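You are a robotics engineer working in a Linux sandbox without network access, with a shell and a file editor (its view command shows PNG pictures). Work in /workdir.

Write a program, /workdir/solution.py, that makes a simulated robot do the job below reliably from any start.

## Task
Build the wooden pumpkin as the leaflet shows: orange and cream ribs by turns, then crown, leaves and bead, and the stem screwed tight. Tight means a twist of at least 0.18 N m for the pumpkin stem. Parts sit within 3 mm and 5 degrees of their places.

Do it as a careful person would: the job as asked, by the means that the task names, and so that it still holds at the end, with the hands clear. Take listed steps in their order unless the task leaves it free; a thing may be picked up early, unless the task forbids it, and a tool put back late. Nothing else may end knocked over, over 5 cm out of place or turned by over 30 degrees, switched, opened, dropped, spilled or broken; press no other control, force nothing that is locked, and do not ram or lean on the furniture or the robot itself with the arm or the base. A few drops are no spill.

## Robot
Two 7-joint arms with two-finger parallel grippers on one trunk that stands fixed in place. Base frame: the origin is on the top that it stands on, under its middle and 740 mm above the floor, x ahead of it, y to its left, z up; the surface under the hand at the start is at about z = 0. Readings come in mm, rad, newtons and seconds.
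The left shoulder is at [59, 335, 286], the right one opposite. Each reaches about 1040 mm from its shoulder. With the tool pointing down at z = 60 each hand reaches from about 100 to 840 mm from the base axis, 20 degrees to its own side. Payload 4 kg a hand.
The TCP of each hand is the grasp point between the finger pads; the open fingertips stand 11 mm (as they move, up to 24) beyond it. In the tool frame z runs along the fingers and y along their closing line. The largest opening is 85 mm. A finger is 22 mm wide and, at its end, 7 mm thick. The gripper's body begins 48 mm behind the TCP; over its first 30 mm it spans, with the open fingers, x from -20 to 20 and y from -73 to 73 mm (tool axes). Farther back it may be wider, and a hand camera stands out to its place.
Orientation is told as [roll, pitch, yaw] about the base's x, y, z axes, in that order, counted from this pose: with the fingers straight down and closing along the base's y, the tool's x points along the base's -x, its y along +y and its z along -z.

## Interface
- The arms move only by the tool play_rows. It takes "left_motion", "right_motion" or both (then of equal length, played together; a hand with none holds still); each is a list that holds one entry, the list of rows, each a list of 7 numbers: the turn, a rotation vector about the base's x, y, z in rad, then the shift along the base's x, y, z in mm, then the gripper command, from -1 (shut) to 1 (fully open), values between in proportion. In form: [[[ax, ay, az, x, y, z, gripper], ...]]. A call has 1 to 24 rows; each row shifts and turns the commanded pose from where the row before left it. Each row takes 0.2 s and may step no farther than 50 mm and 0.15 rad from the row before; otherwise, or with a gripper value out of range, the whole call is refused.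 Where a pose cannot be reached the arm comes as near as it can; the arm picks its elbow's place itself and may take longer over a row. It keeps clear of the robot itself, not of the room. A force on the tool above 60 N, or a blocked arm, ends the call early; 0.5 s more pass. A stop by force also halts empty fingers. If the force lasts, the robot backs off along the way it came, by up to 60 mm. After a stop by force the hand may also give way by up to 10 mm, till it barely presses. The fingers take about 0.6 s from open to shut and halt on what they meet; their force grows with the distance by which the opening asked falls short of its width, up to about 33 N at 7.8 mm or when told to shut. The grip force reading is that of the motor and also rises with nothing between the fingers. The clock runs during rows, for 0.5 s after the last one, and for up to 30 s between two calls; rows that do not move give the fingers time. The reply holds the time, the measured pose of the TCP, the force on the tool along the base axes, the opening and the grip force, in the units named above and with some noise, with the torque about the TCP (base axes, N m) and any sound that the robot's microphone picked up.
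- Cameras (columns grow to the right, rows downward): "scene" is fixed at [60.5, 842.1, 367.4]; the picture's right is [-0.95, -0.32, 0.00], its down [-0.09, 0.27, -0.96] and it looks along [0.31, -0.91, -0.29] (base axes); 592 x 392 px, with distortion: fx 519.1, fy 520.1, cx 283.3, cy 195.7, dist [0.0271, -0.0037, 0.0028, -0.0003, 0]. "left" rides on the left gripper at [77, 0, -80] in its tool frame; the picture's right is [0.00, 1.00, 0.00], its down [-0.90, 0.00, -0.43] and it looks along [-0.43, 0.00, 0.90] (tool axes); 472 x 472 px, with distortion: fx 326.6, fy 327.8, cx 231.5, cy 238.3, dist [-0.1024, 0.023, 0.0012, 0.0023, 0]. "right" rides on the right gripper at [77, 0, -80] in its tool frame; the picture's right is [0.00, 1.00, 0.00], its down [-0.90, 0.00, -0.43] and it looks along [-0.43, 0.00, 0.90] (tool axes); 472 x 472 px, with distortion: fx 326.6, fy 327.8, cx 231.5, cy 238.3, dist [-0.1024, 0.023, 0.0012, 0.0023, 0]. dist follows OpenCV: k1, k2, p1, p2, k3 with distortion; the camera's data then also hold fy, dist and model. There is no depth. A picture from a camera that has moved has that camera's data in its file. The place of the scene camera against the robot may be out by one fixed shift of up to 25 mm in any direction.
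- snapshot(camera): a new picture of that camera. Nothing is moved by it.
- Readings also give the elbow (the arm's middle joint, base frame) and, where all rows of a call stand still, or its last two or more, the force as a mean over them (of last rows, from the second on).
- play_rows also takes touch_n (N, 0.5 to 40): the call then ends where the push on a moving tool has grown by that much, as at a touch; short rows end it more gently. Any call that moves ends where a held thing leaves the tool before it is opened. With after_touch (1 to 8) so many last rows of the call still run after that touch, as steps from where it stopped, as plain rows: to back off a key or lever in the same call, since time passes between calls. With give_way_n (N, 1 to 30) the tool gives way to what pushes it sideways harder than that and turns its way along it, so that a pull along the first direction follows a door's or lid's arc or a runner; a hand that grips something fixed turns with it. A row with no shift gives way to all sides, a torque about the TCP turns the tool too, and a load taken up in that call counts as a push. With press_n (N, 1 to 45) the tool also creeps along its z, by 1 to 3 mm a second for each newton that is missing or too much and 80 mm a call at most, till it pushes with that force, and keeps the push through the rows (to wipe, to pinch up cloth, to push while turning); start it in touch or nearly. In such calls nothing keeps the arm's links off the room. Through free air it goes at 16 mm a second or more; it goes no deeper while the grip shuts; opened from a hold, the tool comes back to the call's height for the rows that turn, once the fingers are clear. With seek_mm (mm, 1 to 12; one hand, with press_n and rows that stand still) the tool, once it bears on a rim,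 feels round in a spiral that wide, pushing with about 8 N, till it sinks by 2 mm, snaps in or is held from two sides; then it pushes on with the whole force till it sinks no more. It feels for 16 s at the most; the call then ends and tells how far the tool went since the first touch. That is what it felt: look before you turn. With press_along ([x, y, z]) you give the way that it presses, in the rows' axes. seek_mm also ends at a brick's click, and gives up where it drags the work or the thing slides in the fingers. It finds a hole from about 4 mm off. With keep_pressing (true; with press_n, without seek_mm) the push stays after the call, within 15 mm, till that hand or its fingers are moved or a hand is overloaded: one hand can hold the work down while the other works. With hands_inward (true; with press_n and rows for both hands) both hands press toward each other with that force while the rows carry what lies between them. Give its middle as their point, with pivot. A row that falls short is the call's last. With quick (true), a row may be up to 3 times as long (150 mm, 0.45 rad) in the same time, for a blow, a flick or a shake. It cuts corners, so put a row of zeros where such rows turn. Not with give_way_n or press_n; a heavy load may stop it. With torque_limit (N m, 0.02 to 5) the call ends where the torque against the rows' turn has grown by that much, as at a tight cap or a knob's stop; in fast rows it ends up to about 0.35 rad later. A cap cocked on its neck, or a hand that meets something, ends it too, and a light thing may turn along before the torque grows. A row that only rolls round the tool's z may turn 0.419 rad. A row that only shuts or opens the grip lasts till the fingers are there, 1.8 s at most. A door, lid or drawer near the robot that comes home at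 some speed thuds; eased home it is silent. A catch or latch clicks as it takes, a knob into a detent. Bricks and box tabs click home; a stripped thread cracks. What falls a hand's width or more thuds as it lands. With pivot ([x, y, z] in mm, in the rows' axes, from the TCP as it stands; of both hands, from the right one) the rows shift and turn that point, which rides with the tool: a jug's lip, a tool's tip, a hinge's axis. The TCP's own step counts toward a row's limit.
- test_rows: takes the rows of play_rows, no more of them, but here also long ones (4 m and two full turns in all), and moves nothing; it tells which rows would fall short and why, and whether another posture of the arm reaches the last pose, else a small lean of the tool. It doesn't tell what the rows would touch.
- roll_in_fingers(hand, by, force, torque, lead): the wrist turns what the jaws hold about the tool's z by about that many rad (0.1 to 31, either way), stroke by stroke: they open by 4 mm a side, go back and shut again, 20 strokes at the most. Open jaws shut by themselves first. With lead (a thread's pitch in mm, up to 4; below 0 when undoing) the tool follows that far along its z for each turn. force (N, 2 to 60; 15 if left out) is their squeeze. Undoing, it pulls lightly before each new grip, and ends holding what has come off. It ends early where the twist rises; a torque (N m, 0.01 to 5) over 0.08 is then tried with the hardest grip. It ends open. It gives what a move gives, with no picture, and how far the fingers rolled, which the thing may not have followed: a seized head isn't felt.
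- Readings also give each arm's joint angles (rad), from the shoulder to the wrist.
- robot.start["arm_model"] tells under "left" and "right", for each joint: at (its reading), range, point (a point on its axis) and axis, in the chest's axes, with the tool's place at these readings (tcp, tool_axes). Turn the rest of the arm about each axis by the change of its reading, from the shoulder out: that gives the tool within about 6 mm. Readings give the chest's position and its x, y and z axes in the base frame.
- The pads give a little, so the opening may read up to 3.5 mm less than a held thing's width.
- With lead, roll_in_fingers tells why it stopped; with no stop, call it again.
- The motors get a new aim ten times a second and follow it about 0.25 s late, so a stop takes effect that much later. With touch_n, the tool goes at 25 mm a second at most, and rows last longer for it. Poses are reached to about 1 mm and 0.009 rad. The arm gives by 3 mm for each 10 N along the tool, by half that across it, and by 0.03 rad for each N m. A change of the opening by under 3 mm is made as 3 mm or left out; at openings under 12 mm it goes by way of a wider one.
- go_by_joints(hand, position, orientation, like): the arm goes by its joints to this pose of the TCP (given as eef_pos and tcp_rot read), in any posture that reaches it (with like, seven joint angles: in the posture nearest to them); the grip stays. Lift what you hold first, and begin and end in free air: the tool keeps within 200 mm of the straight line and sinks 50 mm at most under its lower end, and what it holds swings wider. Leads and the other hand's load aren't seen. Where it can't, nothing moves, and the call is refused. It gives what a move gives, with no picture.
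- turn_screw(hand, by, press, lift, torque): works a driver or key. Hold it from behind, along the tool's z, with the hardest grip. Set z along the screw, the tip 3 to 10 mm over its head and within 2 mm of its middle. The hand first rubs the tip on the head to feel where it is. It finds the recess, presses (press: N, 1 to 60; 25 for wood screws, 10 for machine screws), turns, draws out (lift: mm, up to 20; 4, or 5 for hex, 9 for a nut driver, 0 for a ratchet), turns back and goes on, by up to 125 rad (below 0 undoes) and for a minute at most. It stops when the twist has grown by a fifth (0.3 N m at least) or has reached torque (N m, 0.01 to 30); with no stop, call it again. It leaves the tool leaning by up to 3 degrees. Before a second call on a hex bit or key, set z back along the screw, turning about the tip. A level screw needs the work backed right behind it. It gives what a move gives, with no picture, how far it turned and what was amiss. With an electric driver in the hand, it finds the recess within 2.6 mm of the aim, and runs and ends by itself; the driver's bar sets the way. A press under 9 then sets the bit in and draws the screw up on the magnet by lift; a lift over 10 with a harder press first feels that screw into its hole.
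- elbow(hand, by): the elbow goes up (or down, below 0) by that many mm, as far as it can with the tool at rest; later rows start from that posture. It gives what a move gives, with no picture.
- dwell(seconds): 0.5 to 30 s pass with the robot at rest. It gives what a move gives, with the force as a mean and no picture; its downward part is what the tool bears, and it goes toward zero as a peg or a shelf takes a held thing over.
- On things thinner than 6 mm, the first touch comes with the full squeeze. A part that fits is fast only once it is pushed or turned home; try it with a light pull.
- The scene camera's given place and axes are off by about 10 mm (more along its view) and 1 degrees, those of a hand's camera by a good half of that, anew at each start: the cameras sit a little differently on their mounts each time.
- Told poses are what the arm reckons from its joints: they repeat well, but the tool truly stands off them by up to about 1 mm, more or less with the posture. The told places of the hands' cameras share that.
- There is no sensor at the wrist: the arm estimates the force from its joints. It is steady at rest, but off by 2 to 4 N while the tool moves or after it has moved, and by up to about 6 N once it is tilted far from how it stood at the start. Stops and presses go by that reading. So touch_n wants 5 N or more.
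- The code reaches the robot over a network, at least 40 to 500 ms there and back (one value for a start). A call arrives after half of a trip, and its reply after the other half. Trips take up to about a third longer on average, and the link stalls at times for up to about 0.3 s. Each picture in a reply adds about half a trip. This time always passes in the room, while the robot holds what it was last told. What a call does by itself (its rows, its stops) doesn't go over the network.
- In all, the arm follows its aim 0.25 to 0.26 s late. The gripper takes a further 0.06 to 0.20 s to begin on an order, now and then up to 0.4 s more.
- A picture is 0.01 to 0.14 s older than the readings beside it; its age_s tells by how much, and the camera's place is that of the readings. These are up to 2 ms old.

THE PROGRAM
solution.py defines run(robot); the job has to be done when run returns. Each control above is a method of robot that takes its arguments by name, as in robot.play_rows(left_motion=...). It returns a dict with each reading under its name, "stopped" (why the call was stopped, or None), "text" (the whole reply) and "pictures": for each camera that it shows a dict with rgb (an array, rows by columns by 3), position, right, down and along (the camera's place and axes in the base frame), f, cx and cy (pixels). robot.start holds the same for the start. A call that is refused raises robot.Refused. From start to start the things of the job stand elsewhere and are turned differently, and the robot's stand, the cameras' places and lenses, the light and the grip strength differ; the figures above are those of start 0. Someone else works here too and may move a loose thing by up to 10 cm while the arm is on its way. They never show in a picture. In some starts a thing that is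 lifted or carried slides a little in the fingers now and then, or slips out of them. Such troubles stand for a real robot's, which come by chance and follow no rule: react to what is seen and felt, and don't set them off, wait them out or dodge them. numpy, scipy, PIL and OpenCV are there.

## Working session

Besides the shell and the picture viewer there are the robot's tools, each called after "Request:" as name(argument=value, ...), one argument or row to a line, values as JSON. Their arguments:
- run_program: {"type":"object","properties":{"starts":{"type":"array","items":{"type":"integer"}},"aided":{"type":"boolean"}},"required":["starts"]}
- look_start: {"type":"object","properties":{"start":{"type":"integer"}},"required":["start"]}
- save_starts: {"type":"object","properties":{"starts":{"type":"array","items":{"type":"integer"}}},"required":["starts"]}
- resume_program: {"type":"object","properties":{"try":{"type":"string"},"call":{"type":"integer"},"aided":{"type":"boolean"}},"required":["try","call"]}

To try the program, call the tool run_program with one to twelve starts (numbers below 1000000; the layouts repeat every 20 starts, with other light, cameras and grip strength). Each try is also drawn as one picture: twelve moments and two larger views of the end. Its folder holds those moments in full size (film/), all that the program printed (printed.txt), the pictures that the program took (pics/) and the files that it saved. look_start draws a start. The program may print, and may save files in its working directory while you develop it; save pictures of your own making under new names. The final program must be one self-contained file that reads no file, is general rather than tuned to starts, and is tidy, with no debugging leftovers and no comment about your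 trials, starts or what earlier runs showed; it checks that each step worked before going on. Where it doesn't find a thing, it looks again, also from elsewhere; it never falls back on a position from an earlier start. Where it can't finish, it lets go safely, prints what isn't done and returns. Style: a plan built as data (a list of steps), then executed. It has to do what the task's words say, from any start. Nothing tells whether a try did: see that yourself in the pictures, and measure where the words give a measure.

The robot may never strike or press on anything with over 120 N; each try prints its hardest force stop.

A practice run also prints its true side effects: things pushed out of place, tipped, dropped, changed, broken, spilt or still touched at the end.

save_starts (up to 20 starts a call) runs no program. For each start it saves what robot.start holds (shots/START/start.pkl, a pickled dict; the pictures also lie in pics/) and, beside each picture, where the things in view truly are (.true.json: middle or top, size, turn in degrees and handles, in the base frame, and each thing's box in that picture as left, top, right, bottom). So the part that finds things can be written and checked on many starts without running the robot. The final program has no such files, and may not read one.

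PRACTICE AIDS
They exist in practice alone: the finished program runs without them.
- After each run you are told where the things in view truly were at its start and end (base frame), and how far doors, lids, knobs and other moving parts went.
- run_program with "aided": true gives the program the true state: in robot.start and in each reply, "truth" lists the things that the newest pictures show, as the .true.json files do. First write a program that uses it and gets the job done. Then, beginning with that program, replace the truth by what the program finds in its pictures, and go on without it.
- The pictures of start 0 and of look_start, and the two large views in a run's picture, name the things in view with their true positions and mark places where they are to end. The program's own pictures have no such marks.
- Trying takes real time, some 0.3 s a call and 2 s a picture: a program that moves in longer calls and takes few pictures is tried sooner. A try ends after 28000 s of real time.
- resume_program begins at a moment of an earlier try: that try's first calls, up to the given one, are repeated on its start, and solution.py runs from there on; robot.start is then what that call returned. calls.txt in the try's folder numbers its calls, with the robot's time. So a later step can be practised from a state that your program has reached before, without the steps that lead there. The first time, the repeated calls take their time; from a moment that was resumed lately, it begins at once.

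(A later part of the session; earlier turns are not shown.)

```bash
cd /workdir; cat src/i_watching.py src/j_finding_again.py
```

```text
# ------------------------------------------------------------------ measuring where things are

def family(shop, thing):
    return [thing, *shop.room.on(thing)]


def in_the_way(shop, thing):
    """Everything else that may hide a thing."""
    held = [(hand.load.shape, hand.load.pose) for hand in shop.hands if hand.load not in (None, thing)]
    held += [(finger_shape(round(hand.width)), hand.pose) for hand in shop.hands if hand.load is thing]
    return shop.room.placed(family(shop, thing)) + shop.room.fixed + held


def fit_on_bench(shop, thing, view, reach=0.0, swing=0.0):
    """Fits a thing that rests on the bench to a picture, first searching that far round its last known pose."""
    shape, others, pose = shop.room.whole(thing), in_the_way(shop, thing), thing.pose
    if thing.shape in (BASE, RACK):
        pose = level(pose)
        spread = (3, 3, 1, 0.003, 0.003, 0.05) if view.hand.calibrated else (8, 8, 8, 0.02, 0.02, 0.1)
    else:
        spread = (3, 3, 0, 0, 0, 0.1 * (shape not in ROUND))
    if reach:
        poses = nearby_poses(pose, shape.middle, reach, swing * (spread[5] > 0), int(reach / 1.7))
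        pose = best_pose(view, shape, poses, others)
    return fit_pose([view], shape, pose, spread, others)


def seen(fit):
    return fit.share > 0.5 and fit.count >= 25


def calibrate(shop, hand):
    """Finds how the hand's camera sits on its mount, from pictures of the base from several sides."""
    base, first, views, matches = shop.base, level(shop.base.pose), [], []

    def errors(guess):
        pose, mounting = first @ flat(*guess[:3]), nudge(guess[3:])
        return np.concatenate([found.weight * misfit(view, pose, found, view.told @ mounting)
                               for view, found in zip(views, matches)] + [guess / [30, 30, 1, 3, 3, 3, 0.005, 0.005, 0.005]])

    hand.grip(85)
    guess, hand.mounting = np.zeros(9), np.eye(4)
    for lean, distance in [((0, 0), 290), ((-20, 0), 250), ((0, 20), 240), ((20, 0), 250), ((0, -20), 290), ((-20, 0), 240)]:
        view = look_at(shop, carry(base.pose, (0, 0, 60)), distance, leaning(lean, views), [hand], [base])
        fit = fit_on_bench(shop, base, view, 26, SLOT_ANGLE / 2)
        log("   calibrate", hand.side, round(fit.share, 2), fit.count, fit.pose[:3, 3])
        if not seen(fit):
            raise Lost(base)
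        pose = fit.pose @ turn(z=SLOT_ANGLE * round(wrap(yaw_of(base.pose) - yaw_of(fit.pose)) / SLOT_ANGLE))
        views.append(view)
        matches.append(match_edges(view, BASE, pose, in_the_way(shop, base), 0))
        for tolerance in (5.0, 0.6):
            result = least_squares(errors, guess, loss="soft_l1", f_scale=tolerance, x_scale="jac")
            guess = result.x
        base.put(first @ flat(*guess[:3]))
        hand.mounting = nudge(guess[3:])
    log("   mounting", guess[3:6], 1000 * guess[6:], np.quantile(np.abs(result.fun), 0.8))
    if np.quantile(np.abs(result.fun), 0.8) > 1.2:
        raise Failed("the pictures of the base do not agree")
    hand.calibrated = True


def measure(shop, thing, view):
    """Takes the pose of a thing on the bench from a close picture."""
    fit = fit_on_bench(shop, thing, view, 8 * (thing.shape not in (BASE, RACK)), 0.15)
    log("   measure", thing.name, round(fit.share, 2), fit.count, (inv(thing.pose) @ fit.pose)[:3, 3], 1000 * turn_between(thing.pose, fit.pose))
    if not seen(fit):
        raise Lost(thing)
    thing.put(fit.pose)


def sits(shop, thing, view):
    """Whether a part is to be seen in its seat. A leaf may droop and be turned there; its turn is noted."""
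    loose, seat, others = thing.shape in LEAVES, thing.seat.pose, in_the_way(shop, thing)
    if loose:
        fit = max((fit_pose([view], thing.shape, seat @ turn(z=yaw) @ turn(y=droop), (1, 1, 3, 0.04, 0.2, 0.1), others, seat)
                   for yaw in (0, -0.15, 0.15, -0.3, 0.3) for droop in (0, 0.14)), key=lambda fit: fit.count)
    else:
        fit = fit_pose([view], thing.shape, seat, (1, 1, 3, 0.03, 0.03, 0.03), others)
    off = inv(seat) @ fit.pose
    log("   sits", thing.name, round(fit.share, 2), fit.count, carry(off, thing.shape.middle) - thing.shape.middle, 1000 * turn_between(np.eye(4), off), true_offset(shop, None, thing.seat.pose, thing))
    if loose:
        thing.put(thing.seat.place @ turn(z=yaw_of(off)), thing.seat.support)
    point = np.zeros(3) if loose else thing.shape.middle
    return fit.share > 0.72 and fit.count >= 20 and abs((carry(off, point) - point)[2]) < 3.5


def slid_pose(view, thing, pads, others):
    """Of the poses to which a part can slide between the pads, the one that suits the picture best."""
    pose = thing.pose
    if thing.shape not in (RIB, STEM):
        swivels = np.linspace(-0.26, 0.26, 27) if thing.shape in LEAVES else [0]
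        poses = np.array([pads @ shift(x, y) @ inv(pads) @ pose @ turn(z=swivel)
                          for x, y, swivel in itertools.product(range(-12, 13), (-1.5, 0, 1.5), swivels)])
        return best_pose(view, thing.shape, poses, others)
    for reach in (24, 5):
        parts = np.linspace(-reach, reach, 17)
        slides = np.array([shift(x, 0, z) @ turn(y=angle) for x, z, angle in itertools.product(parts, parts, parts / 65)])
        pose = best_pose(view, thing.shape, pads @ slides @ inv(pads) @ pose, others, 1 + reach / 12)
    return pose


def fit_in_hand(shop, hand, view, spread, search=False):
    """Fits the hand's load to a picture, from where it was in the fingers or after a search."""
    thing, pads, others = hand.load, hand.pose @ shift(z=fingertip(hand.width) - 8), in_the_way(shop, hand.load)
    pose = slid_pose(view, thing, pads, others) if search else thing.pose
    fit = fit_pose([view], thing.shape, pose, spread, others, pads)
    log("   hold", thing.name, round(fit.share, 2), fit.count, (inv(pads) @ fit.pose @ inv(thing.pose) @ pads)[:3, 3], 1000 * turn_between(np.eye(4), inv(pads) @ fit.pose @ inv(thing.pose) @ pads), "width", hand.width, true_offset(shop, hand, fit.pose))
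    return fit


def edge_on(hand):
    """Whether the hand holds a rib by its faces, so that its own camera sees only the rib's edge."""
    return hand.load.shape is RIB and abs(hand.load.place[1, 1]) > 0.9


def check_hold(shop, hand, view):
    """Corrects the load's pose in the fingers from the hand's own picture. Tells whether that was enough.

    Of a rib's edge only the lean and the offset across its plane are trusted; a slide within it is merely noticed.
    """
    thing = hand.load
    if edge_on(hand):
        fit = fit_in_hand(shop, hand, view, (2, 1, 2, 0.003, 0, 0.003))
        enough = fit.share > 0.5 and norm(carry(fit.pose, thing.shape.middle) - thing.middle) < 3.2
        fit = fit_in_hand(shop, hand, view, (0, 1, 0, 0.003, 0, 0.003))
    else:
        spread = (2, 1, 1 if thing.shape in (RIB, STEM) else 0.6, 0.015, 0.04, 0.05)
        fit = fit_in_hand(shop, hand, view, spread)
        if fit.share < 0.8:
            searched = fit_in_hand(shop, hand, view, spread, True)
            fit = searched if searched.share > fit.share + 0.08 else fit
        enough = seen(fit)
    if seen(fit):
        thing.put(inv(hand.pose) @ fit.pose, hand)
    return enough


def look_from_side(shop, hand):
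    """Measures with the other hand's camera how the load has slid, against the pads in the same picture."""
    def face_on(cameras):
        facing = np.abs(cameras[:, :3, 2] @ hand.pose[:3, 1])
        return np.where(facing > 0.72, 8 - 8 * facing, np.inf)

    thing, other = hand.load, shop.other(hand)
    view = look_at(shop, thing.middle, 230, face_on, [other])
    hand.wait()
    fit = fit_in_hand(shop, hand, view, (3, 1.5, 3, 0, 0.1, 0), True)
    tool = hand.pose @ shift(y=hand.pose[:3, 1] @ (carry(fit.pose, thing.shape.middle) - thing.middle))
    pads = fit_pose([view], pad_shape(hand.width), tool, (2, 0, 2, 0, 0, 0),
                    [(thing.shape, fit.pose), (knuckle_shape(hand.width), tool)], tool)
    log("   side pads", round(pads.share, 2), pads.count, (inv(hand.pose) @ pads.pose)[:3, 3])
    rest(shop, other)
    if not seen(fit):
        raise NoWay(f"the {thing.name} is not to be seen from the side")
    thing.put(inv(pads.pose if pads.share > 0.5 and pads.count > 15 else tool) @ fit.pose, hand)


def look_over_load(shop, hand):
    """Has the other hand look at the load: where it is, else held up in front of the robot."""
    try:
        look_from_side(shop, hand)
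    except NoWay:
        here = hand.aim
        poses = np.array([flat(400, 120 * hand.outward, radians(yaw), 400) @ DOWN for yaw in range(0, 360, 30)])
        costs = effort(hand, poses)[0] + 3 * np.abs(poses[:, 1, 0])
        travel(shop, hand, poses[costs.argmin()])
        with suppress(NoWay):
            look_from_side(shop, hand)
        travel(shop, hand, here)


def know_hold(shop, hand, view):
    if not check_hold(shop, hand, view) and hand.load.shape is RIB:
        look_over_load(shop, hand)


# ------------------------------------------------------------------ looking for things

# Where the hands look round from before anything is known: ahead, aside, up, the first yaw and the lean in degrees.
LOOKOUTS = [(350, 170, 440, 20, -8), (330, 80, 470, 50, 8)]
PUMPKIN_RANGE = Shape(Solid(circle(200, 24), [0, 215]))


def look_round(hand, lookout):
    """Pictures all round from high over the bench."""
    (x, y, z, first_yaw, lean), outward, views = lookout, hand.outward, []
    poses = [flat(x, outward * y, outward * radians(yaw), z) @ turn(y=radians(lean)) @ DOWN for yaw in range(first_yaw, 331, 70)]
    for posture in hand.arm.inverse(np.array([*poses, flat(375, outward * 240, outward * np.pi, 430) @ DOWN]))[0]:
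        if stopped := hand.follow([hand.posture, posture]):
            raise Failed(stopped)
        if len(views) < len(poses):
            views.append(hand.look())
    return views


def guess_pose(shop, thing, views, allowed=1.0):
    """Where the pictures' colours put a thing that rests on the bench, or None."""
    allowed = np.float32(depth_within(shop.room.bench, GRID) > 12) * allowed
    shape, members = shop.room.whole(thing), family(shop, thing)
    colours = {colour for member in members for colour in member.colours}
    score, pose = likely_pose(views, shape, colours, thing.restings, shop.room.placed(members) + shop.room.fixed, allowed)
    log("   guess", thing.name, round(score, 2), carry(pose, shape.middle), round(np.degrees(yaw_of(pose))))
    return pose if score > 0.3 else None


def size_up(shop, views, names):
    """Finds the bench, these big things and the wall behind the leaflet. Tells whether all were found."""
    room, things = shop.room, [shop.things[name] for name in names]
    room.bench = bench_outline(views)
    for thing in things:
        thing.put(guess_pose(shop, thing, views))
    if any(thing.pose is None for thing in things):
        return False
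    room.wall = max(sides_of(room.bench), key=lambda side: side[:3] @ shop.things["leaflet"].pose[:3, 0])
    doubt = 5 if all(hand.calibrated for hand in shop.hands) else 18
    room.wall[3] = max(room.wall[3] - doubt, *(room.wall[:3] @ hand.arm.shoulder + 92 for hand in shop.hands))
    choose_rests(shop)
    return True


def colour_share(view, thing):
    """How much of a thing's middle plane shows its colours."""
    pixels = view.pixels(carry(thing.pose, thing.shape.points))
    return view.sample(colour_votes(view, thing.colours, []), pixels[None])[0, :, 0].mean()


def settle(shop, thing, view, pose):
    """Fits a thing to a close picture from a guess, which may be turned end for end or, for the base, by some slots."""
    before, fits = thing.pose, []
    ways = 10 if thing is shop.base and shop.room.on(thing) else 1 if thing.shape in ROUND else 2
    for way in range(ways):
        thing.put(pivoted(pose, thing.shape.middle, 2 * np.pi * way / ways))
        fit = fit_on_bench(shop, thing, view, 15, SLOT_ANGLE / 2 if thing is shop.base else 0.25)
        thing.put(fit.pose)
        fits.append((fit.share + 0.2 * sum(colour_share(view, part) for part in shop.room.on(thing)), fit))
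    fit = max(fits, key=lambda scored: scored[0])[1]
    log("   settle", thing.name, [(round(a, 2), round(b.share, 2), b.count) for a, b in fits], true_offset(shop, None, fit.pose, thing))
    thing.put(fit.pose if fit.share > 0.6 and seen(fit) else before)
    return thing.place is fit.pose


def least_seen(shop, thing, views, hope):
    """The point of the bench round which most hope is left that the pictures have not ruled out."""
    known = shop.room.placed(family(shop, thing))
    weight = from_above(views, [colour_votes(view, thing.colours, known) for view in views], 0)[1]
    left = hope * np.exp(-weight / 0.5) * (shop.room.distance(GRID + (0, 0, 5), known + shop.room.fixed, 20) > 10)
    return GRID.reshape(-1, 3)[(cv2.GaussianBlur(left, (0, 0), 50 / CELL) * (left > 0.3 * hope)).argmax()]


def hopes(shop, thing):
    """For each cell of the grid, how likely the thing is there: on the bench, and near its last place."""
    hope = 1.0 * (depth_within(shop.room.bench, GRID) > 12)
    return hope if thing.pose is None else hope / (1 + (norm((GRID - thing.middle)[..., :2], axis=-1) / 150) ** 4)


def search(shop, thing, views=()):
    """Finds a thing on the bench: in the given pictures, else round its last place, else where no picture has shown."""
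    views, allowed, hope = list(views), np.ones(GRID.shape[:2], np.float32), hopes(shop, thing)
    for _ in range(16):
        pose = guess_pose(shop, thing, views, allowed) if views else None
        point = least_seen(shop, thing, views, hope) if pose is None else carry(pose, thing.shape.middle)
        distance = 400 if pose is None else 190 + norm(thing.shape.high - thing.shape.middle)
        distance += 140 * bool(shop.room.unsure)
        log("   search", thing.name, "at", point, distance, "call", shop.robot.n)
        with suppress(NoWay):
            views.append(look_at(shop, point, distance, leaning(unlike=views[-1:]), without=family(shop, thing)))
            if pose is not None and settle(shop, thing, views[-1], pose):
                return
        near = norm((GRID - point)[..., :2], axis=-1) < 30
        hope[near] = 0
        allowed[near] *= 1 if pose is None else 0.6
    raise NoWay(f"the {thing.name} is not to be found")


def strays(shop, part, view, close):
    """The votes for a part's colours in a picture, where they don't belong to something else.

    From afar the drawings on the leaflet could pass for the part; from close by they can't.
    """
    own_colours = {RACK: ["beech"], LEAFLET: ["paper"] if close else COLOURS}
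    others = [(own_colours.get(thing.shape, thing.colours), thing.shape, thing.pose)
              for thing in shop.room.things if thing is not part and thing.pose is not None]
    return stray_votes(view, part.colours, others + [(COLOURS, *fixed) for fixed in shop.room.fixed])


def settle_anyhow(shop, part, views, poses):
    """Fits a part to close pictures from several sides: lying flat if it seems to, else from one of these poses."""
    others, middle = in_the_way(shop, part), carry(poses[0], part.shape.middle)
    poses = [right_way_up(part, pose) for pose in poses]
    fits = [fit_pose(views, part.shape, pose, (4, 4, 4, 0.1, 0.1, 0.1), others, stages=(4, 3, 2, 1, 0))
            for pose in (*poses, levelled(part, poses[0]))]
    lying = guess_pose(shop, part, views, np.float32(norm((GRID - middle)[..., :2], axis=-1) < 80))
    if lying is not None:
        fit = fit_pose(views, part.shape, lying, (4, 4, 0, 0, 0, 0.1), others, stages=(4, 3, 2, 1, 0))
        fits.append(fit._replace(share=fit.share + 0.06))
    fit = max(fits, key=lambda fit: fit.share * (fit.count >= 50))
    log("   anyhow", part.name, [(round(f.share, 2), f.count) for f in fits], lying is not None, true_offset(shop, None, fit.pose, part))
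    if fit.share > 0.72 and fit.count >= 50:
        part.put(fit.pose)
    return part.place is fit.pose


def revealing(part, pose, views):
    """The wish for a slanting view from a new side that shows a part at this pose well: a rib by its face."""
    def cost(cameras):
        edgewise = 1 - np.abs(cameras[:, :3, 2] @ pose[:3, 1]) if part.shape is RIB else 0
        return leaning((-20, 0), views)(cameras) + 5 * edgewise
    return cost


def search_part(shop, part):
    """Finds a part that may have fallen, and so may lie flat, stand on edge or lean on something."""
    views, votes, close, doubted, poses = [], [], [], [], []
    hope, point, spotted = hopes(shop, part), part.middle * (1, 1, 0), False
    for _ in range(18):
        log("   search part", part.name, "at", point, spotted, "call", shop.robot.n)
        distance = 200 + norm(part.shape.high - part.shape.middle) if spotted else 400
        wish = revealing(part, poses[0], views[-3:]) if spotted else leaning(unlike=views[-1:])
        with suppress(NoWay):
            views.append(look_at(shop, point, distance, wish, without=[part]))
            votes.append(strays(shop, part, views[-1], spotted))
            close += [(point, views[-1])] if spotted else []
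        cells = SPACE + point * (1, 1, 0)
        field = filled(views, votes, cells) * (depth_within(shop.room.bench, cells[:, :, :1]) > 0)
        for spot in doubted:
            field[norm(cells - spot, axis=-1) < 60] *= 0.7
        score, poses = loose_poses(field, cells[0, 0, 0], part.shape)
        hope[norm((GRID - point)[..., :2], axis=-1) < 30] = 0
        spotted = score > 0.2
        point = carry(poses[0], part.shape.middle) if spotted else least_seen(shop, part, views, hope)
        near = [view for target, view in close if norm(target - point) < 90]
        log("      score", round(score, 2), point, len(near))
        if spotted and len(near) >= 2:
            if settle_anyhow(shop, part, near[-3:], poses):
                return
            doubted.append(point)
    raise NoWay(f"the {part.name} is not to be found")


def find_again(shop, thing):
    """Finds a thing that has been moved or has slipped from the fingers."""
    if thing is shop.base:
        shop.room.unsure = [(PUMPKIN_RANGE, thing.pose)]
        for hand in shop.hands:
            rest(shop, hand)
    for hand in shop.hands:
        if hand.load is None:
            hand.grip(85)
    if thing.shape in (BASE, RACK):
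        search(shop, thing)
        shop.room.unsure = []
        return
    if thing.seat and norm((thing.pose - thing.seat.pose)[:2, 3]) < 40:
        thing.put(thing.seat.place, thing.seat.support)
        view = look_at(shop, thing.middle, 250, leaning((0, 20)), without=[thing])
        measure(shop, thing.support, view)
        if sits(shop, thing, view):
            return
    thing.put(flat(*thing.middle[:2], 0) @ thing.restings[0])
    thing.seat = None
    search_part(shop, thing)
```

```bash
cd /workdir; cat src/j_handling.py
```

```text
# ------------------------------------------------------------------ choosing how to bring a part to its place

class Spot:
    """A place for a part: on the bench (support None), on a thing, or in the air for the taker's move."""

    def __init__(self, place, support=None, cost=0.0, taker=None):
        self.place, self.support, self.cost, self.taker = place, support, cost, taker

    @property
    def pose(self):
        return self.place if self.support is None else self.support.pose @ self.place


Move = namedtuple("Move", "hand grasp goal cost")
STAND_OFF = shift(z=-85)


def way_out(thing, pose, support, tool):
    """The tool's poses as it draws a part from its place out into free air."""
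    if support is None:
        return [tool, *(shift(z=12) @ tool @ shift(z=-back) for back in (0, 40, 95)[:2 + (thing.shape is RIB)])]
    if thing.shape is RIB:
        return [tool, shift(z=14) @ tool, shift(*pose[:3, :3] @ [20, 0, 44]) @ tool]
    return [tool, shift(z=max(ROD_TOP - pose[2, 3], 0) + 30) @ tool]


def room_at(shop, hand, thing, grasp, spot):
    """The clearance for taking a part from this spot, or for leaving it there."""
    around, load = shop.around(hand, family(shop, thing)), carry(inv(grasp.pose), thing.shape.points)
    on_rod = spot.support is shop.base and thing.shape is not RIB
    tool = shift(z=12 * on_rod) @ spot.pose @ grasp.pose
    if spot.taker:
        return room_to_hand_over(shop, hand, thing, tool, load, spot)
    room = room_along(shop, hand, [tool, tool @ STAND_OFF], grasp.opening, around)
    if room > 0:
        way = way_out(thing, spot.pose, spot.support, tool)
        room = min(room, room_along(shop, hand, way, grasp.width, around),
                   room_along(shop, hand, way[2:] or way[1:], grasp.width, around, load))
    return room


def room_for_taking(shop, hand, thing, grasp, start):
    """The same for taking it; each grasp that has missed it where it lies asks for more."""
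    if start is None:
        return 7
    return room_at(shop, hand, thing, grasp, start) - 4 * thing.misses * (start.place is thing.pose)


def room_to_hand_over(shop, giver, thing, tool, load, spot):
    taker, grasp = spot.taker.hand, spot.taker.grasp
    other_tool, postures = spot.pose @ grasp.pose, giver.arm.inverse(np.array([tool, tool @ STAND_OFF]))[0]
    around = shop.around(taker, [thing], postures[0])
    room = room_along(shop, taker, [other_tool, other_tool @ STAND_OFF], grasp.opening, around)
    if room > 0:
        around = shop.around(giver, [thing], taker.arm.inverse(other_tool[None])[0][0])
        room = min(room, room_along(shop, giver, [tool, tool @ STAND_OFF], 42, around),
                   room_along(shop, giver, [tool], 42, shop.around(giver, [thing]), load))
    return room


def choose_move(shop, thing, start, goals, holds, onward=bool):
    """The easiest move from a spot (None: the part is in the hand) to any goal from which onward finds a way."""
    options, places = [], np.array([goal.pose for goal in goals]).reshape(-1, 1, 4, 4)
    for hand, grasps in holds:
        grasps = [grasp for grasp in grasps if grasp.fits or not any(goal.support is shop.base for goal in goals)]
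        tools = np.array([grasp.pose for grasp in grasps]).reshape(-1, 4, 4)
        costs, joints = np.array([grasp.cost + 0.7 * (hand is not shop.working) for grasp in grasps]), hand.posture[None]
        if start and grasps:
            efforts, joints = effort(hand, start.pose @ tools)
            costs += efforts + 0.3 * effort(hand, start.pose @ tools @ STAND_OFF)[0]
        usable = np.nonzero(np.isfinite(costs))[0]
        if len(usable) and goals:
            efforts, there = effort(hand, (places @ tools[usable]).reshape(-1, 4, 4))
            total = (efforts.reshape(len(goals), -1) + costs[usable] + np.array([[goal.cost] for goal in goals])
                     + 0.2 * joint_way(there.reshape(len(goals), -1, 7), joints[usable] if start else joints))
            options += [(total[k, n], hand, grasps[usable[n]], goals[k]) for k, n in np.argwhere(np.isfinite(total))]
    room_to_take, checks, best = {}, 0, None
    for cost, hand, grasp, goal in sorted(options, key=lambda option: option[0]):
        if best and cost >= best.cost - 0.3 or checks > (60 if best else 600):
            break
        if (hand, id(grasp)) not in room_to_take:
            room_to_take[hand, id(grasp)] = room_for_taking(shop, hand, thing, grasp, start)
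        room = room_to_take[hand, id(grasp)]
        if room > 1 and (not best or cost + max(7 - room, 0) < best.cost) and onward(goal):
            room, checks = min(room, room_at(shop, hand, thing, grasp, goal)), checks + 1
            if room > 1 and (not best or cost + max(7 - room, 0) < best.cost):
                best = Move(hand, grasp, goal, cost + max(7 - room, 0))
    return best


def crowding(shop, thing, points):
    """How bad each of these points on the bench is for a part: near other things, or far from the robot's front."""
    obstacles = shop.room.placed(family(shop, thing)) + shop.room.fixed
    room = shop.room.distance(points, obstacles, 200) - norm(thing.shape.high - thing.shape.middle)
    return np.maximum(130 - room, 0) / 30 + norm(points[:, :2] - (380, 0), axis=1) / 200, room


def free_stops(shop, thing, restings):
    """Spots on the bench with room around them."""
    points = np.array([(x, y, 5.0) for x in range(-100, 700, 50) for y in range(-600, 601, 50)])
    points = points[depth_within(shop.room.bench, points) > 110]
    costs, room = crowding(shop, thing, points)
    return [Spot(flat(*points[k, :2], radians(yaw)) @ resting, cost=costs[k])
            for k in np.argsort(costs)[:25] if room[k] > 25 for yaw in range(0, 360, 30) for resting in restings]


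def meetings(thing, taker):
    """Spots in the air in front of the robot, for passing a rib to the hand that makes this move."""
    slants = [*itertools.product((-50, -35, 35, 50), (0, -25, 25)), (0, -60), (0, -40), (0, 40), (0, 60)]
    poses = np.array([flat(x, y, radians(yaw), 330) @ turn(x=radians(tilt)) @ turn(y=radians(lean)) @ shift(*-thing.shape.middle)
                      for x, y in ((380, 0), (380, 130), (380, -130), (280, 0)) for yaw in range(0, 360, 30)
                      for tilt, lean in slants])
    costs = effort(taker.hand, poses @ taker.grasp.pose)[0] + effort(taker.hand, poses @ taker.grasp.pose @ STAND_OFF)[0]
    return [Spot(pose, cost=cost, taker=taker) for pose, cost in zip(poses, costs) if np.isfinite(cost)]


def holds_of(shop, thing, start):
    if start is None:
        return [(thing.support, [thing.support.grasp._replace(pose=inv(thing.place))])]
    return [(hand, thing.grasps) for hand in shop.hands]


def last_moves(shop, thing, goals):
    """For each hand that has one, the best way to fit a part, if it could hold it as it liked."""
    return list(filter(None, (choose_move(shop, thing, None, goals, [(hand, thing.grasps)]) for hand in shop.hands)))


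def hand_over(shop, rib, start, endings):
    """The best move that passes a rib, held lower down, to the other hand for one of these last moves."""
    moves = [choose_move(shop, rib, start, meetings(rib, ending), [(giver, [grasp for grasp in grasps if not grasp.fits])])
             for giver, grasps in holds_of(shop, rib, start) for ending in endings if ending.hand is not giver]
    return min(filter(None, moves), key=lambda move: move.cost, default=None)


def next_move(shop, thing, goals):
    """The next move toward a part's goals, or None: straight there if it can be, else by the other hand or by stops."""
    here = None if thing.support in shop.hands else Spot(thing.place, thing.support)
    if move := choose_move(shop, thing, here, goals, holds_of(shop, thing, here)):
        return move
    endings, stops = last_moves(shop, thing, goals), free_stops(shop, thing, thing.restings)

    @lru_cache(maxsize=None)
    def first_move(start, stops_left):
        holds = holds_of(shop, thing, start)
        if stops_left:
            return choose_move(shop, thing, start, stops, holds, lambda stop: first_move(stop, stops_left - 1))
        return hand_over(shop, thing, start, endings) if thing.shape is RIB else choose_move(shop, thing, start, goals, holds)

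    return (first_move(here, 0) or first_move(here, 1) or first_move(here, 2)) if endings else None


# A way to get a part out of a corner. The kind is "grasp", "press" (shut fingertips on it) or "push" (behind it).
Drag = namedtuple("Drag", "kind grasp way cost")


def open_ways(shop, thing):
    """The straight ways along the bench on which a part meets nothing."""
    points, obstacles = carry(thing.pose, thing.shape.points), shop.room.placed([thing]) + shop.room.fixed
    ways = np.array([(*way, 0) for length in (35, 70, 105) for way in circle(length, 24)])
    swept = points + ways[:, None, None] * np.linspace(0.2, 1, 9)[:, None, None]
    room = shop.room.distance(swept, obstacles, 20).min((1, 2))
    needed = min(shop.room.distance(points, obstacles, 20).min() - 1, room.max() - 1, 3)
    return ways[(room > needed) & (depth_within(shop.room.bench, swept[:, -1]).min(1) > 15)]


def some_drag(thing, way, cost, chance):
    """One of the holds, by chance, with which a part can be moved this way. Only what lies flat follows a press well."""
    kind, points = chance.choice(["grasp", "press", "push", "push"]), carry(thing.pose, thing.shape.points)
    if kind == "grasp":
        grasp = thing.grasps[chance.integers(len(thing.grasps))]
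        return Drag(kind, grasp, way, cost + 0.3 * grasp.cost)
    spots = thing.shape.middle + (thing.shape.points - thing.shape.middle) * max(chance.uniform(-0.7, 0.7), 0)
    if thing.shape is RIB:
        spots = [(x, 0, z) for x, z, *_ in RIB_STATIONS]
    spot, lean = carry(thing.pose, chance.choice(spots)), chance.normal(size=2) * (0.3, 0.45)
    line = spot + np.outer(np.arange(0, 90, 0.5), (0, 0, 1) if kind == "press" else -unit(way))
    tip = line[np.argmax(thing.shape.distance(thing.pose, line) > (0 if kind == "press" else chance.uniform(10, 18)))]
    lever = (spot - points.mean(0)) * (1, 1, 0)
    if kind == "press":
        cost += norm(lever) / 30 + norm(lean) + 5 * (points[:, 2].max() > 16)
    else:
        cost += 1 + norm(tip - spot) / 30 + norm(np.cross(lever, unit(way))) / (60 if lever @ way > 0 else 25)
        tip[2] = max(tip[2] - chance.uniform(0, 8), 2.5)
    tool = turn(z=chance.uniform(0, 2 * np.pi)) @ turn(*lean) @ DOWN
    fingers = carry(tool, finger_shape(0).edges.point)
    tool[:3, 3] = tip - fingers[fingers[:, 2] < fingers[:, 2].min() + 1].mean(0)
    return Drag(kind, Grasp(inv(thing.pose) @ tool, 0, 0, 0, False), way, cost + 2 * norm(lean))


def choose_drag(shop, thing):
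    """The hand and the drag by which a part is best brought into the open. No two calls choose quite alike."""
    ways, chance, options, found = open_ways(shop, thing), np.random.default_rng(), [], []
    if len(ways):
        costs = 1.5 * crowding(shop, thing, thing.middle + ways)[0] + chance.uniform(0, 1, len(ways))
        drags = [some_drag(thing, ways[k], costs[k], chance) for k in chance.integers(len(ways), size=12000)]
        tools = thing.pose @ np.array([drag.grasp.pose for drag in drags])
        options = [(drag.cost + cost, hand, drag, tool) for hand in shop.hands
                   for cost, drag, tool in zip(effort(hand, tools)[0], drags, tools) if np.isfinite(cost)]
    for cost, hand, drag, tool in sorted(options, key=lambda option: option[0]):
        end, around, room = shift(*drag.way) @ tool, shop.around(hand, [thing]), 12
        legs = [([tool], around), ([tool, tool @ STAND_OFF], shop.around(hand) if drag.kind == "push" else around),
                ([tool, end, end @ STAND_OFF], around)]
        if all((room := min(room, room_along(shop, hand, leg, drag.grasp.opening, near))) > 1 for leg, near in legs):
            found.append((cost - room / 4, hand, drag))
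        if len(found) == 12:
            break
    if not found:
        raise NoWay(f"no hand can get at the {thing.name}")
    return min(found, key=lambda option: option[0])[1:]
```

```bash
cd /workdir; cat src/k_fitting.py
```

```text
# ------------------------------------------------------------------ taking, passing and fitting parts

def approach(shop, thing, hand, grasp):
    """Brings a hand to a part, by a last look at it. Tells whether it got there."""
    hand.grip(grasp.opening)
    try:
        travel(shop, hand, thing.pose @ grasp.pose @ STAND_OFF)
    except NoWay:
        thing.misses += 1
        raise
    if thing.support not in shop.hands:
        measure(shop, thing.support or thing, hand.look())
    tool = thing.pose @ grasp.pose
    hand.glide(tool @ shift(z=-32))
    hand.move(tool, step=5, touch_n=9)
    return apart(hand.pose, tool) < 4.5


def close_on(shop, thing, hand, grasp):
    if arrived := approach(shop, thing, hand, grasp):
        hand.grip(0)
    log("   gripped", arrived, hand.width, grasp.width, hand.force)
    if not arrived or abs(hand.width - grasp.width) > 0.2 * grasp.width + 2:
        hand.grip(grasp.opening)
        hand.move(hand.aim @ STAND_OFF)
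        thing.misses += 1
        raise Failed(f"the {thing.name} was not taken over") if thing.support in shop.hands else Lost(thing)
    thing.misses = 0


def take(shop, thing, move):
    """Takes a part from the bench, its rack or the other hand."""
    hand, grasp, support = move.hand, move.grasp, thing.support
    close_on(shop, thing, hand, grasp)
    pose, place = thing.pose, inv(hand.pose) @ thing.pose
    closing = turn(*np.cross(place[:3, :3] @ grasp.pose[:3, 1], (0, 1, 0)))
    thing.put(shift(y=-(closing @ place @ grasp.pose)[1, 3]) @ closing @ place, hand)
    hand.load, hand.grasp = thing, grasp
    if support in shop.hands:
        let_go(support)
    else:
        way = way_out(thing, pose, support, hand.aim)
        hand.glide(way[1], step=5)
        hand.glide(way[-1])


def let_go(hand):
    hand.load = None
    hand.grip(min(hand.width + 10, 85))
    hand.glide(hand.aim @ STAND_OFF)


def pass_on(shop, thing, move):
    hand = move.hand
    travel(shop, hand, move.goal.pose @ inv(thing.place))
    if not check_hold(shop, hand, hand.look()) or edge_on(hand) or thing.misses:
        look_over_load(shop, hand)
    take(shop, thing, move.goal.taker)


def set_down(shop, thing, move):
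    hand, pose = move.hand, move.goal.pose
    travel(shop, hand, way_out(thing, pose, None, pose @ inv(thing.place))[-1])
    know_hold(shop, hand, hand.look())
    if not hand.move(shift(z=8) @ pose @ inv(thing.place), step=5, touch_n=12):
        hand.move(shift(z=-14) @ hand.aim, step=2, touch_n=6)
    thing.put(pose)
    thing.misses = 0
    let_go(hand)
    measure(shop, thing, hand.look())


def put_aside(shop, thing):
    """Leaves a held part at a free spot on the bench: in a way in which it rests, else as it hangs in the fingers."""
    hanging = DOWN @ thing.place
    lowest = min(carry(hanging, thing.shape.points)[:, 2].min(), -fingertip(thing.support.width))
    log("NOTE put aside", thing.name, "call", shop.robot.n)
    for restings in (thing.restings, [shift(*-carry(hanging, thing.shape.middle)[:2], -lowest) @ hanging]):
        if move := choose_move(shop, thing, None, free_stops(shop, thing, restings), holds_of(shop, thing, None)):
            return set_down(shop, thing, move)
    raise NoWay(f"there is no room to put the {thing.name} down")


def drag_out(shop, thing):
    """Draws a part that can't be taken where it is along the bench into the open."""
    hand, drag = choose_drag(shop, thing)
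    log("NOTE drag", thing.name, hand.side, drag.kind, round(drag.cost, 2), drag.way, "call", shop.robot.n)
    if approach(shop, thing, hand, drag.grasp):
        hand.grip(0)
        end = shift(*drag.way) @ hand.aim
        if drag.kind == "press":
            hand.press([hand.aim] * 3 + list(pose_line([hand.aim, end], 5.5)[1:]), 7)
        else:
            hand.move(end, step=5, touch_n=11)
        hand.grip(drag.grasp.opening)
        thing.put(shift(*drag.way / 2) @ thing.pose)
    thing.misses = 0
    hand.move(shift(z=4) @ hand.aim, shift(z=4) @ hand.aim @ STAND_OFF, step=10)
    find_again(shop, thing)


def shift_base(shop):
    """Lifts the base by its rod and sets it down a little farther from what crowds it."""
    base = shop.base
    ways = np.array([(0, 0, 0), *((*way, 0) for way in circle(42, 24))])
    obstacles = shop.room.placed(family(shop, base)) + shop.room.fixed
    room = np.minimum(shop.room.distance(base.middle + ways, obstacles, 200), 170)
    spots = [Spot(shift(*way) @ base.pose, cost=-gain / 3) for way, gain in zip(ways, room - room[0]) if gain > 15]
    move = choose_move(shop, base, Spot(base.place), spots, [(hand, base.grasps) for hand in shop.hands if not hand.load])
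    if not move or shop.things["crown"].support is base:
        raise NoWay("there is no room round the pumpkin")
    hand = move.hand
    log("NOTE shift base", hand.side, (move.goal.pose - base.pose)[:3, 3], "call", shop.robot.n)
    close_on(shop, base, hand, move.grasp)
    end = move.goal.pose @ move.grasp.pose
    hand.move(shift(z=12) @ hand.aim, shift(z=12) @ end, end, step=4)
    base.put(move.goal.pose)
    let_go(hand)
    measure(shop, base, hand.look())


def make_room(shop, thing, goals, turn_of_base):
    """Does something about a part that has no way to its place: puts it down, drags it out or shifts the base."""
    if thing.support in shop.hands:
        return put_aside(shop, thing)
    remedies = [partial(drag_out, shop, thing), partial(shift_base, shop)]
    if thing.support or not last_moves(shop, thing, goals):
        remedies.pop(0)
    elif turn_of_base and norm(thing.middle - shop.base.middle) < 220:
        remedies.reverse()
    for remedy in remedies:
        with suppress(NoWay):
            return remedy()
    raise NoWay(f"no hand has a way to bring the {thing.name}")


def steer(hand, tip, goal):
    """Brings a point of the load over a goal. The joints stick, so it goes by what they read."""
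    for _ in range(3):
        error = (goal - carry(hand.load.pose, tip))[:2]
        if norm(error) < 0.35:
            break
        hand.glide(shift(*error * (0.9 if norm(error) > 1 else 0.7)) @ hand.aim)


def height_over(seat, hand):
    return (inv(seat) @ hand.load.pose)[2, 3]


def sink(hand, seat, height, force=7):
    """Lowers the load toward a height over its seat till it is held up. Tells how high it is then."""
    stopped = hand.move(shift(z=height - height_over(seat, hand)) @ hand.aim, step=2, touch_n=force)
    log("      sink to", round(height, 1), carry(inv(seat) @ hand.load.pose, RIB_TABS).ravel() - RIB_TABS.ravel() if hand.load.shape is RIB else (inv(seat) @ hand.load.pose)[:3, 3], hand.force, bool(stopped))
    return height_over(seat, hand)


def sink_rib(hand, seat):
    """Lowers a rib into its slots; if only the upper tab catches, it circles a little under a light push."""
    height = sink(hand, seat, -5)
    for radius in (1.2, 2.0):
        if 2.2 < height < TAB_LENGTH - 1.2:
            ring = [seat[:3, :3] @ (x, 0.7 * y, 0) for x, y in circle(radius, 8)]
            hand.press([shift(*way) @ hand.aim for way in ring] + [hand.aim] * 2, 9)
            height = height_over(seat, hand)
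            log("      sink to wiggle", carry(inv(seat) @ hand.load.pose, RIB_TABS).ravel() - RIB_TABS.ravel(), hand.force, True)
    return abs(height) < 2.5


def sink_on_rod(hand, seat, entry):
    """Lowers a part over the rod; if it bears on the rod's end, it feels round for its hole."""
    shape = hand.load.shape
    passed = entry - (1.7 if shape is STEM else 3.3)
    if sink(hand, seat, entry - 10) > passed:
        hand.press([hand.aim] * 2, 8, seek_mm=3)
        log("      seek", height_over(seat, hand), hand.force)
    if shape is STEM or height_over(seat, hand) > passed:
        return height_over(seat, hand) < passed
    end = 8 if shape is CROWN else -2.5
    return height_over(seat, hand) < end + 4 or sink(hand, seat, end, 12) < end + 6


def sight_pumpkin(shop, hand):
    view = hand.look()
    measure(shop, shop.base, view)
    return view


def enter(shop, hand, place, offset):
    """One try at lowering the load into its place, aiming beside it by the offset. Tells whether it went in."""
    thing = hand.load
    tip, entry = (RIB_TABS.mean(0), TAB_LENGTH) if thing.shape is RIB else (np.zeros(3), ROD_TOP - place[2, 3])
    if hand.move(shift(z=entry + 12) @ shop.base.pose @ place @ inv(thing.place), step=5, touch_n=8):
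        return False
    check_hold(shop, hand, sight_pumpkin(shop, hand))
    seat = shop.base.pose @ place
    if hand.move(seat @ shift(*offset, entry + 3) @ inv(thing.place), step=3, touch_n=7):
        return False
    steer(hand, tip, carry(seat @ shift(*offset), tip))
    return sink_rib(hand, seat) if thing.shape is RIB else sink_on_rod(hand, seat, entry)


# Each try: the offset to aim at, and whether the other hand first looks at the load.
TRIES = [((0, 0), False), ((0, 0), True), ((0, 1.2), False), ((0, -1.2), False), ((1.2, 0), True), ((-1.2, 0), False),
         ((-1.2, 1.4), False), ((1.2, -1.4), True), ((1.2, 1.4), False), ((-1.2, -1.4), False)]


def fit_part(shop, thing, move):
    """Brings the held part to its place on the pumpkin and leaves it there."""
    hand, place = move.hand, move.goal.place

    def hover():
        seat = shop.base.pose @ place
        return way_out(thing, seat, shop.base, seat @ inv(thing.place))[-1]

    above = shift(z=ROD_TOP + 20 - carry(hover() @ thing.place, thing.shape.points)[:, 2].min()) @ hover()
    high = thing.shape is RIB and room_along(shop, hand, [above], hand.width, shop.around(hand), carried_points(hand)) > 5
    travel(shop, hand, above if high else hover())
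    know_hold(shop, hand, sight_pumpkin(shop, hand))
    travel(shop, hand, hover())
    thing.seat = move.goal
    for offset, look_first in TRIES:
        if look_first and thing.shape is RIB:
            look_over_load(shop, hand)
        if enter(shop, hand, place, offset):
            break
        hand.glide(shift(z=14) @ hand.aim, hover(), step=7)
    else:
        thing.misses += 2
        raise Failed(f"the {thing.name} does not go in")
    thing.put(place, shop.base)
    let_go(hand)
    if not sits(shop, thing, sight_pumpkin(shop, hand)):
        raise Lost(thing)


def bring(shop, thing, places):
    """Brings a part to one of its places on the pumpkin, by as many moves as it takes."""
    for moves in itertools.count():
        if thing.support is shop.base:
            return
        if moves == 12:
            raise NoWay(f"the {thing.name} gets no nearer to its place")
        goals = [Spot(place, shop.base) for place in places(shop, thing)]
        badly_held = thing.support in shop.hands and thing.misses > 1
        move = None if badly_held else next_move(shop, thing, goals)
        if move is None:
            make_room(shop, thing, goals, moves % 3 == 2)
            continue
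        log(thing.name, move.hand.side, "cost", round(move.cost, 2), "to", "hand" if move.goal.taker else "base" if move.goal.support else move.goal.place[:3, 3], "call", shop.robot.n, "t", shop.robot.last["time"], "cpu", round(time.process_time()))
        if move.hand.load is None:
            thing.seat = thing.support and Spot(thing.place, thing.support)
            take(shop, thing, move)
        (pass_on if move.goal.taker else fit_part if move.goal.support else set_down)(shop, thing, move)
        checkpoint(shop, thing.name)


def turning_grip(shop, part, angle):
    """The hand and the grasp with which a part on the rod is best turned clockwise by this angle."""
    options = []
    for hand in shop.hands:
        for grasp in filter(lambda grasp: grasp.fits, part.grasps):
            start, end = (part.pose @ turn(z=-way) @ grasp.pose for way in (0, angle))
            cost = effort(hand, np.array([start, end]))[0].sum() + grasp.cost
            if np.isfinite(cost):
                options.append((cost, hand, grasp, [start @ STAND_OFF, start, end, end @ STAND_OFF]))
    for _, hand, grasp, corners in sorted(options, key=lambda option: option[0]):
        if room_along(shop, hand, corners, grasp.opening, shop.around(hand, [part])) > 1:
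            return hand, grasp
    raise NoWay(f"no hand has room to turn the {part.name}")


def roll(hand, angle, step, **options):
    """Rolls the hand clockwise about its fingers."""
    parts = np.linspace(0, angle, 2 + int(abs(angle) / step))[1:]
    return hand.play([hand.aim @ turn(z=part) for part in parts], **options)


def straighten(shop, leaf):
    """Turns a leaf on the rod till it points the way it should."""
    for _ in range(3):
        error = yaw_of(inv(leaf.seat.place) @ leaf.place)
        if abs(error) < radians(2.5):
            return
        hand, grasp = turning_grip(shop, leaf, error)
        log("NOTE straighten", leaf.name, np.degrees(error))
        close_on(shop, leaf, hand, grasp)
        hand.glide(leaf.seat.pose @ grasp.pose)
        leaf.put(leaf.seat.place, shop.base)
        let_go(hand)
        if not sits(shop, leaf, sight_pumpkin(shop, hand)):
            raise Lost(leaf)


def base_turned(shop, hand):
    """Whether the base is seen to have turned from where it was. If so, that is noted."""
    fit = fit_on_bench(shop, shop.base, hand.look(), 6, 0.22)
    angle = yaw_of(inv(shop.base.pose) @ fit.pose)
    log("      base turned?", round(fit.share, 2), fit.count, np.degrees(angle).round(1), (fit.pose - shop.base.pose)[:3, 3])
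    if turned := seen(fit) and angle < -radians(4):
        shop.base.put(fit.pose)
    return turned


def tighten(shop, stem):
    """Screws the stem down till it turns no more: it forces the fingers apart, or the whole pumpkin turns along.

    Either takes about twice the twist that is asked. The last part of a turn is made in small steps.
    """
    hand, grasp = turning_grip(shop, stem, STROKE)
    close_on(shop, stem, hand, grasp)
    left, width = STROKE, hand.width
    for _ in range(70):
        to_seat = (stem.place[2, 3] - STEM_SEAT) / PITCH * 2 * np.pi
        angle = min(left, max(to_seat, STROKE / 10))
        if stopped := roll(hand, angle, 0.14):
            raise Failed(stopped)
        stem.put(stem.place @ flat(0, 0, -angle, -PITCH * angle / (2 * np.pi)), shop.base)
        left, width = left - angle, min(width, hand.width)
        log("   stroke", round(to_seat - angle, 2), hand.pose[:3, 3], hand.width, hand.force, hand.moment)
        if to_seat < 0.5 and (hand.width > width + 1.3 or base_turned(shop, hand)):
            let_go(hand)
            return
        if left < 0.01:
            hand.grip(grasp.opening)
            roll(hand, -STROKE, 0.4)
            hand.grip(0)
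            left = STROKE
        if hand.width < grasp.width - 5:
            let_go(hand)
            raise Lost(stem)
    let_go(hand)
    raise NoWay("the stem does not get tight")
```

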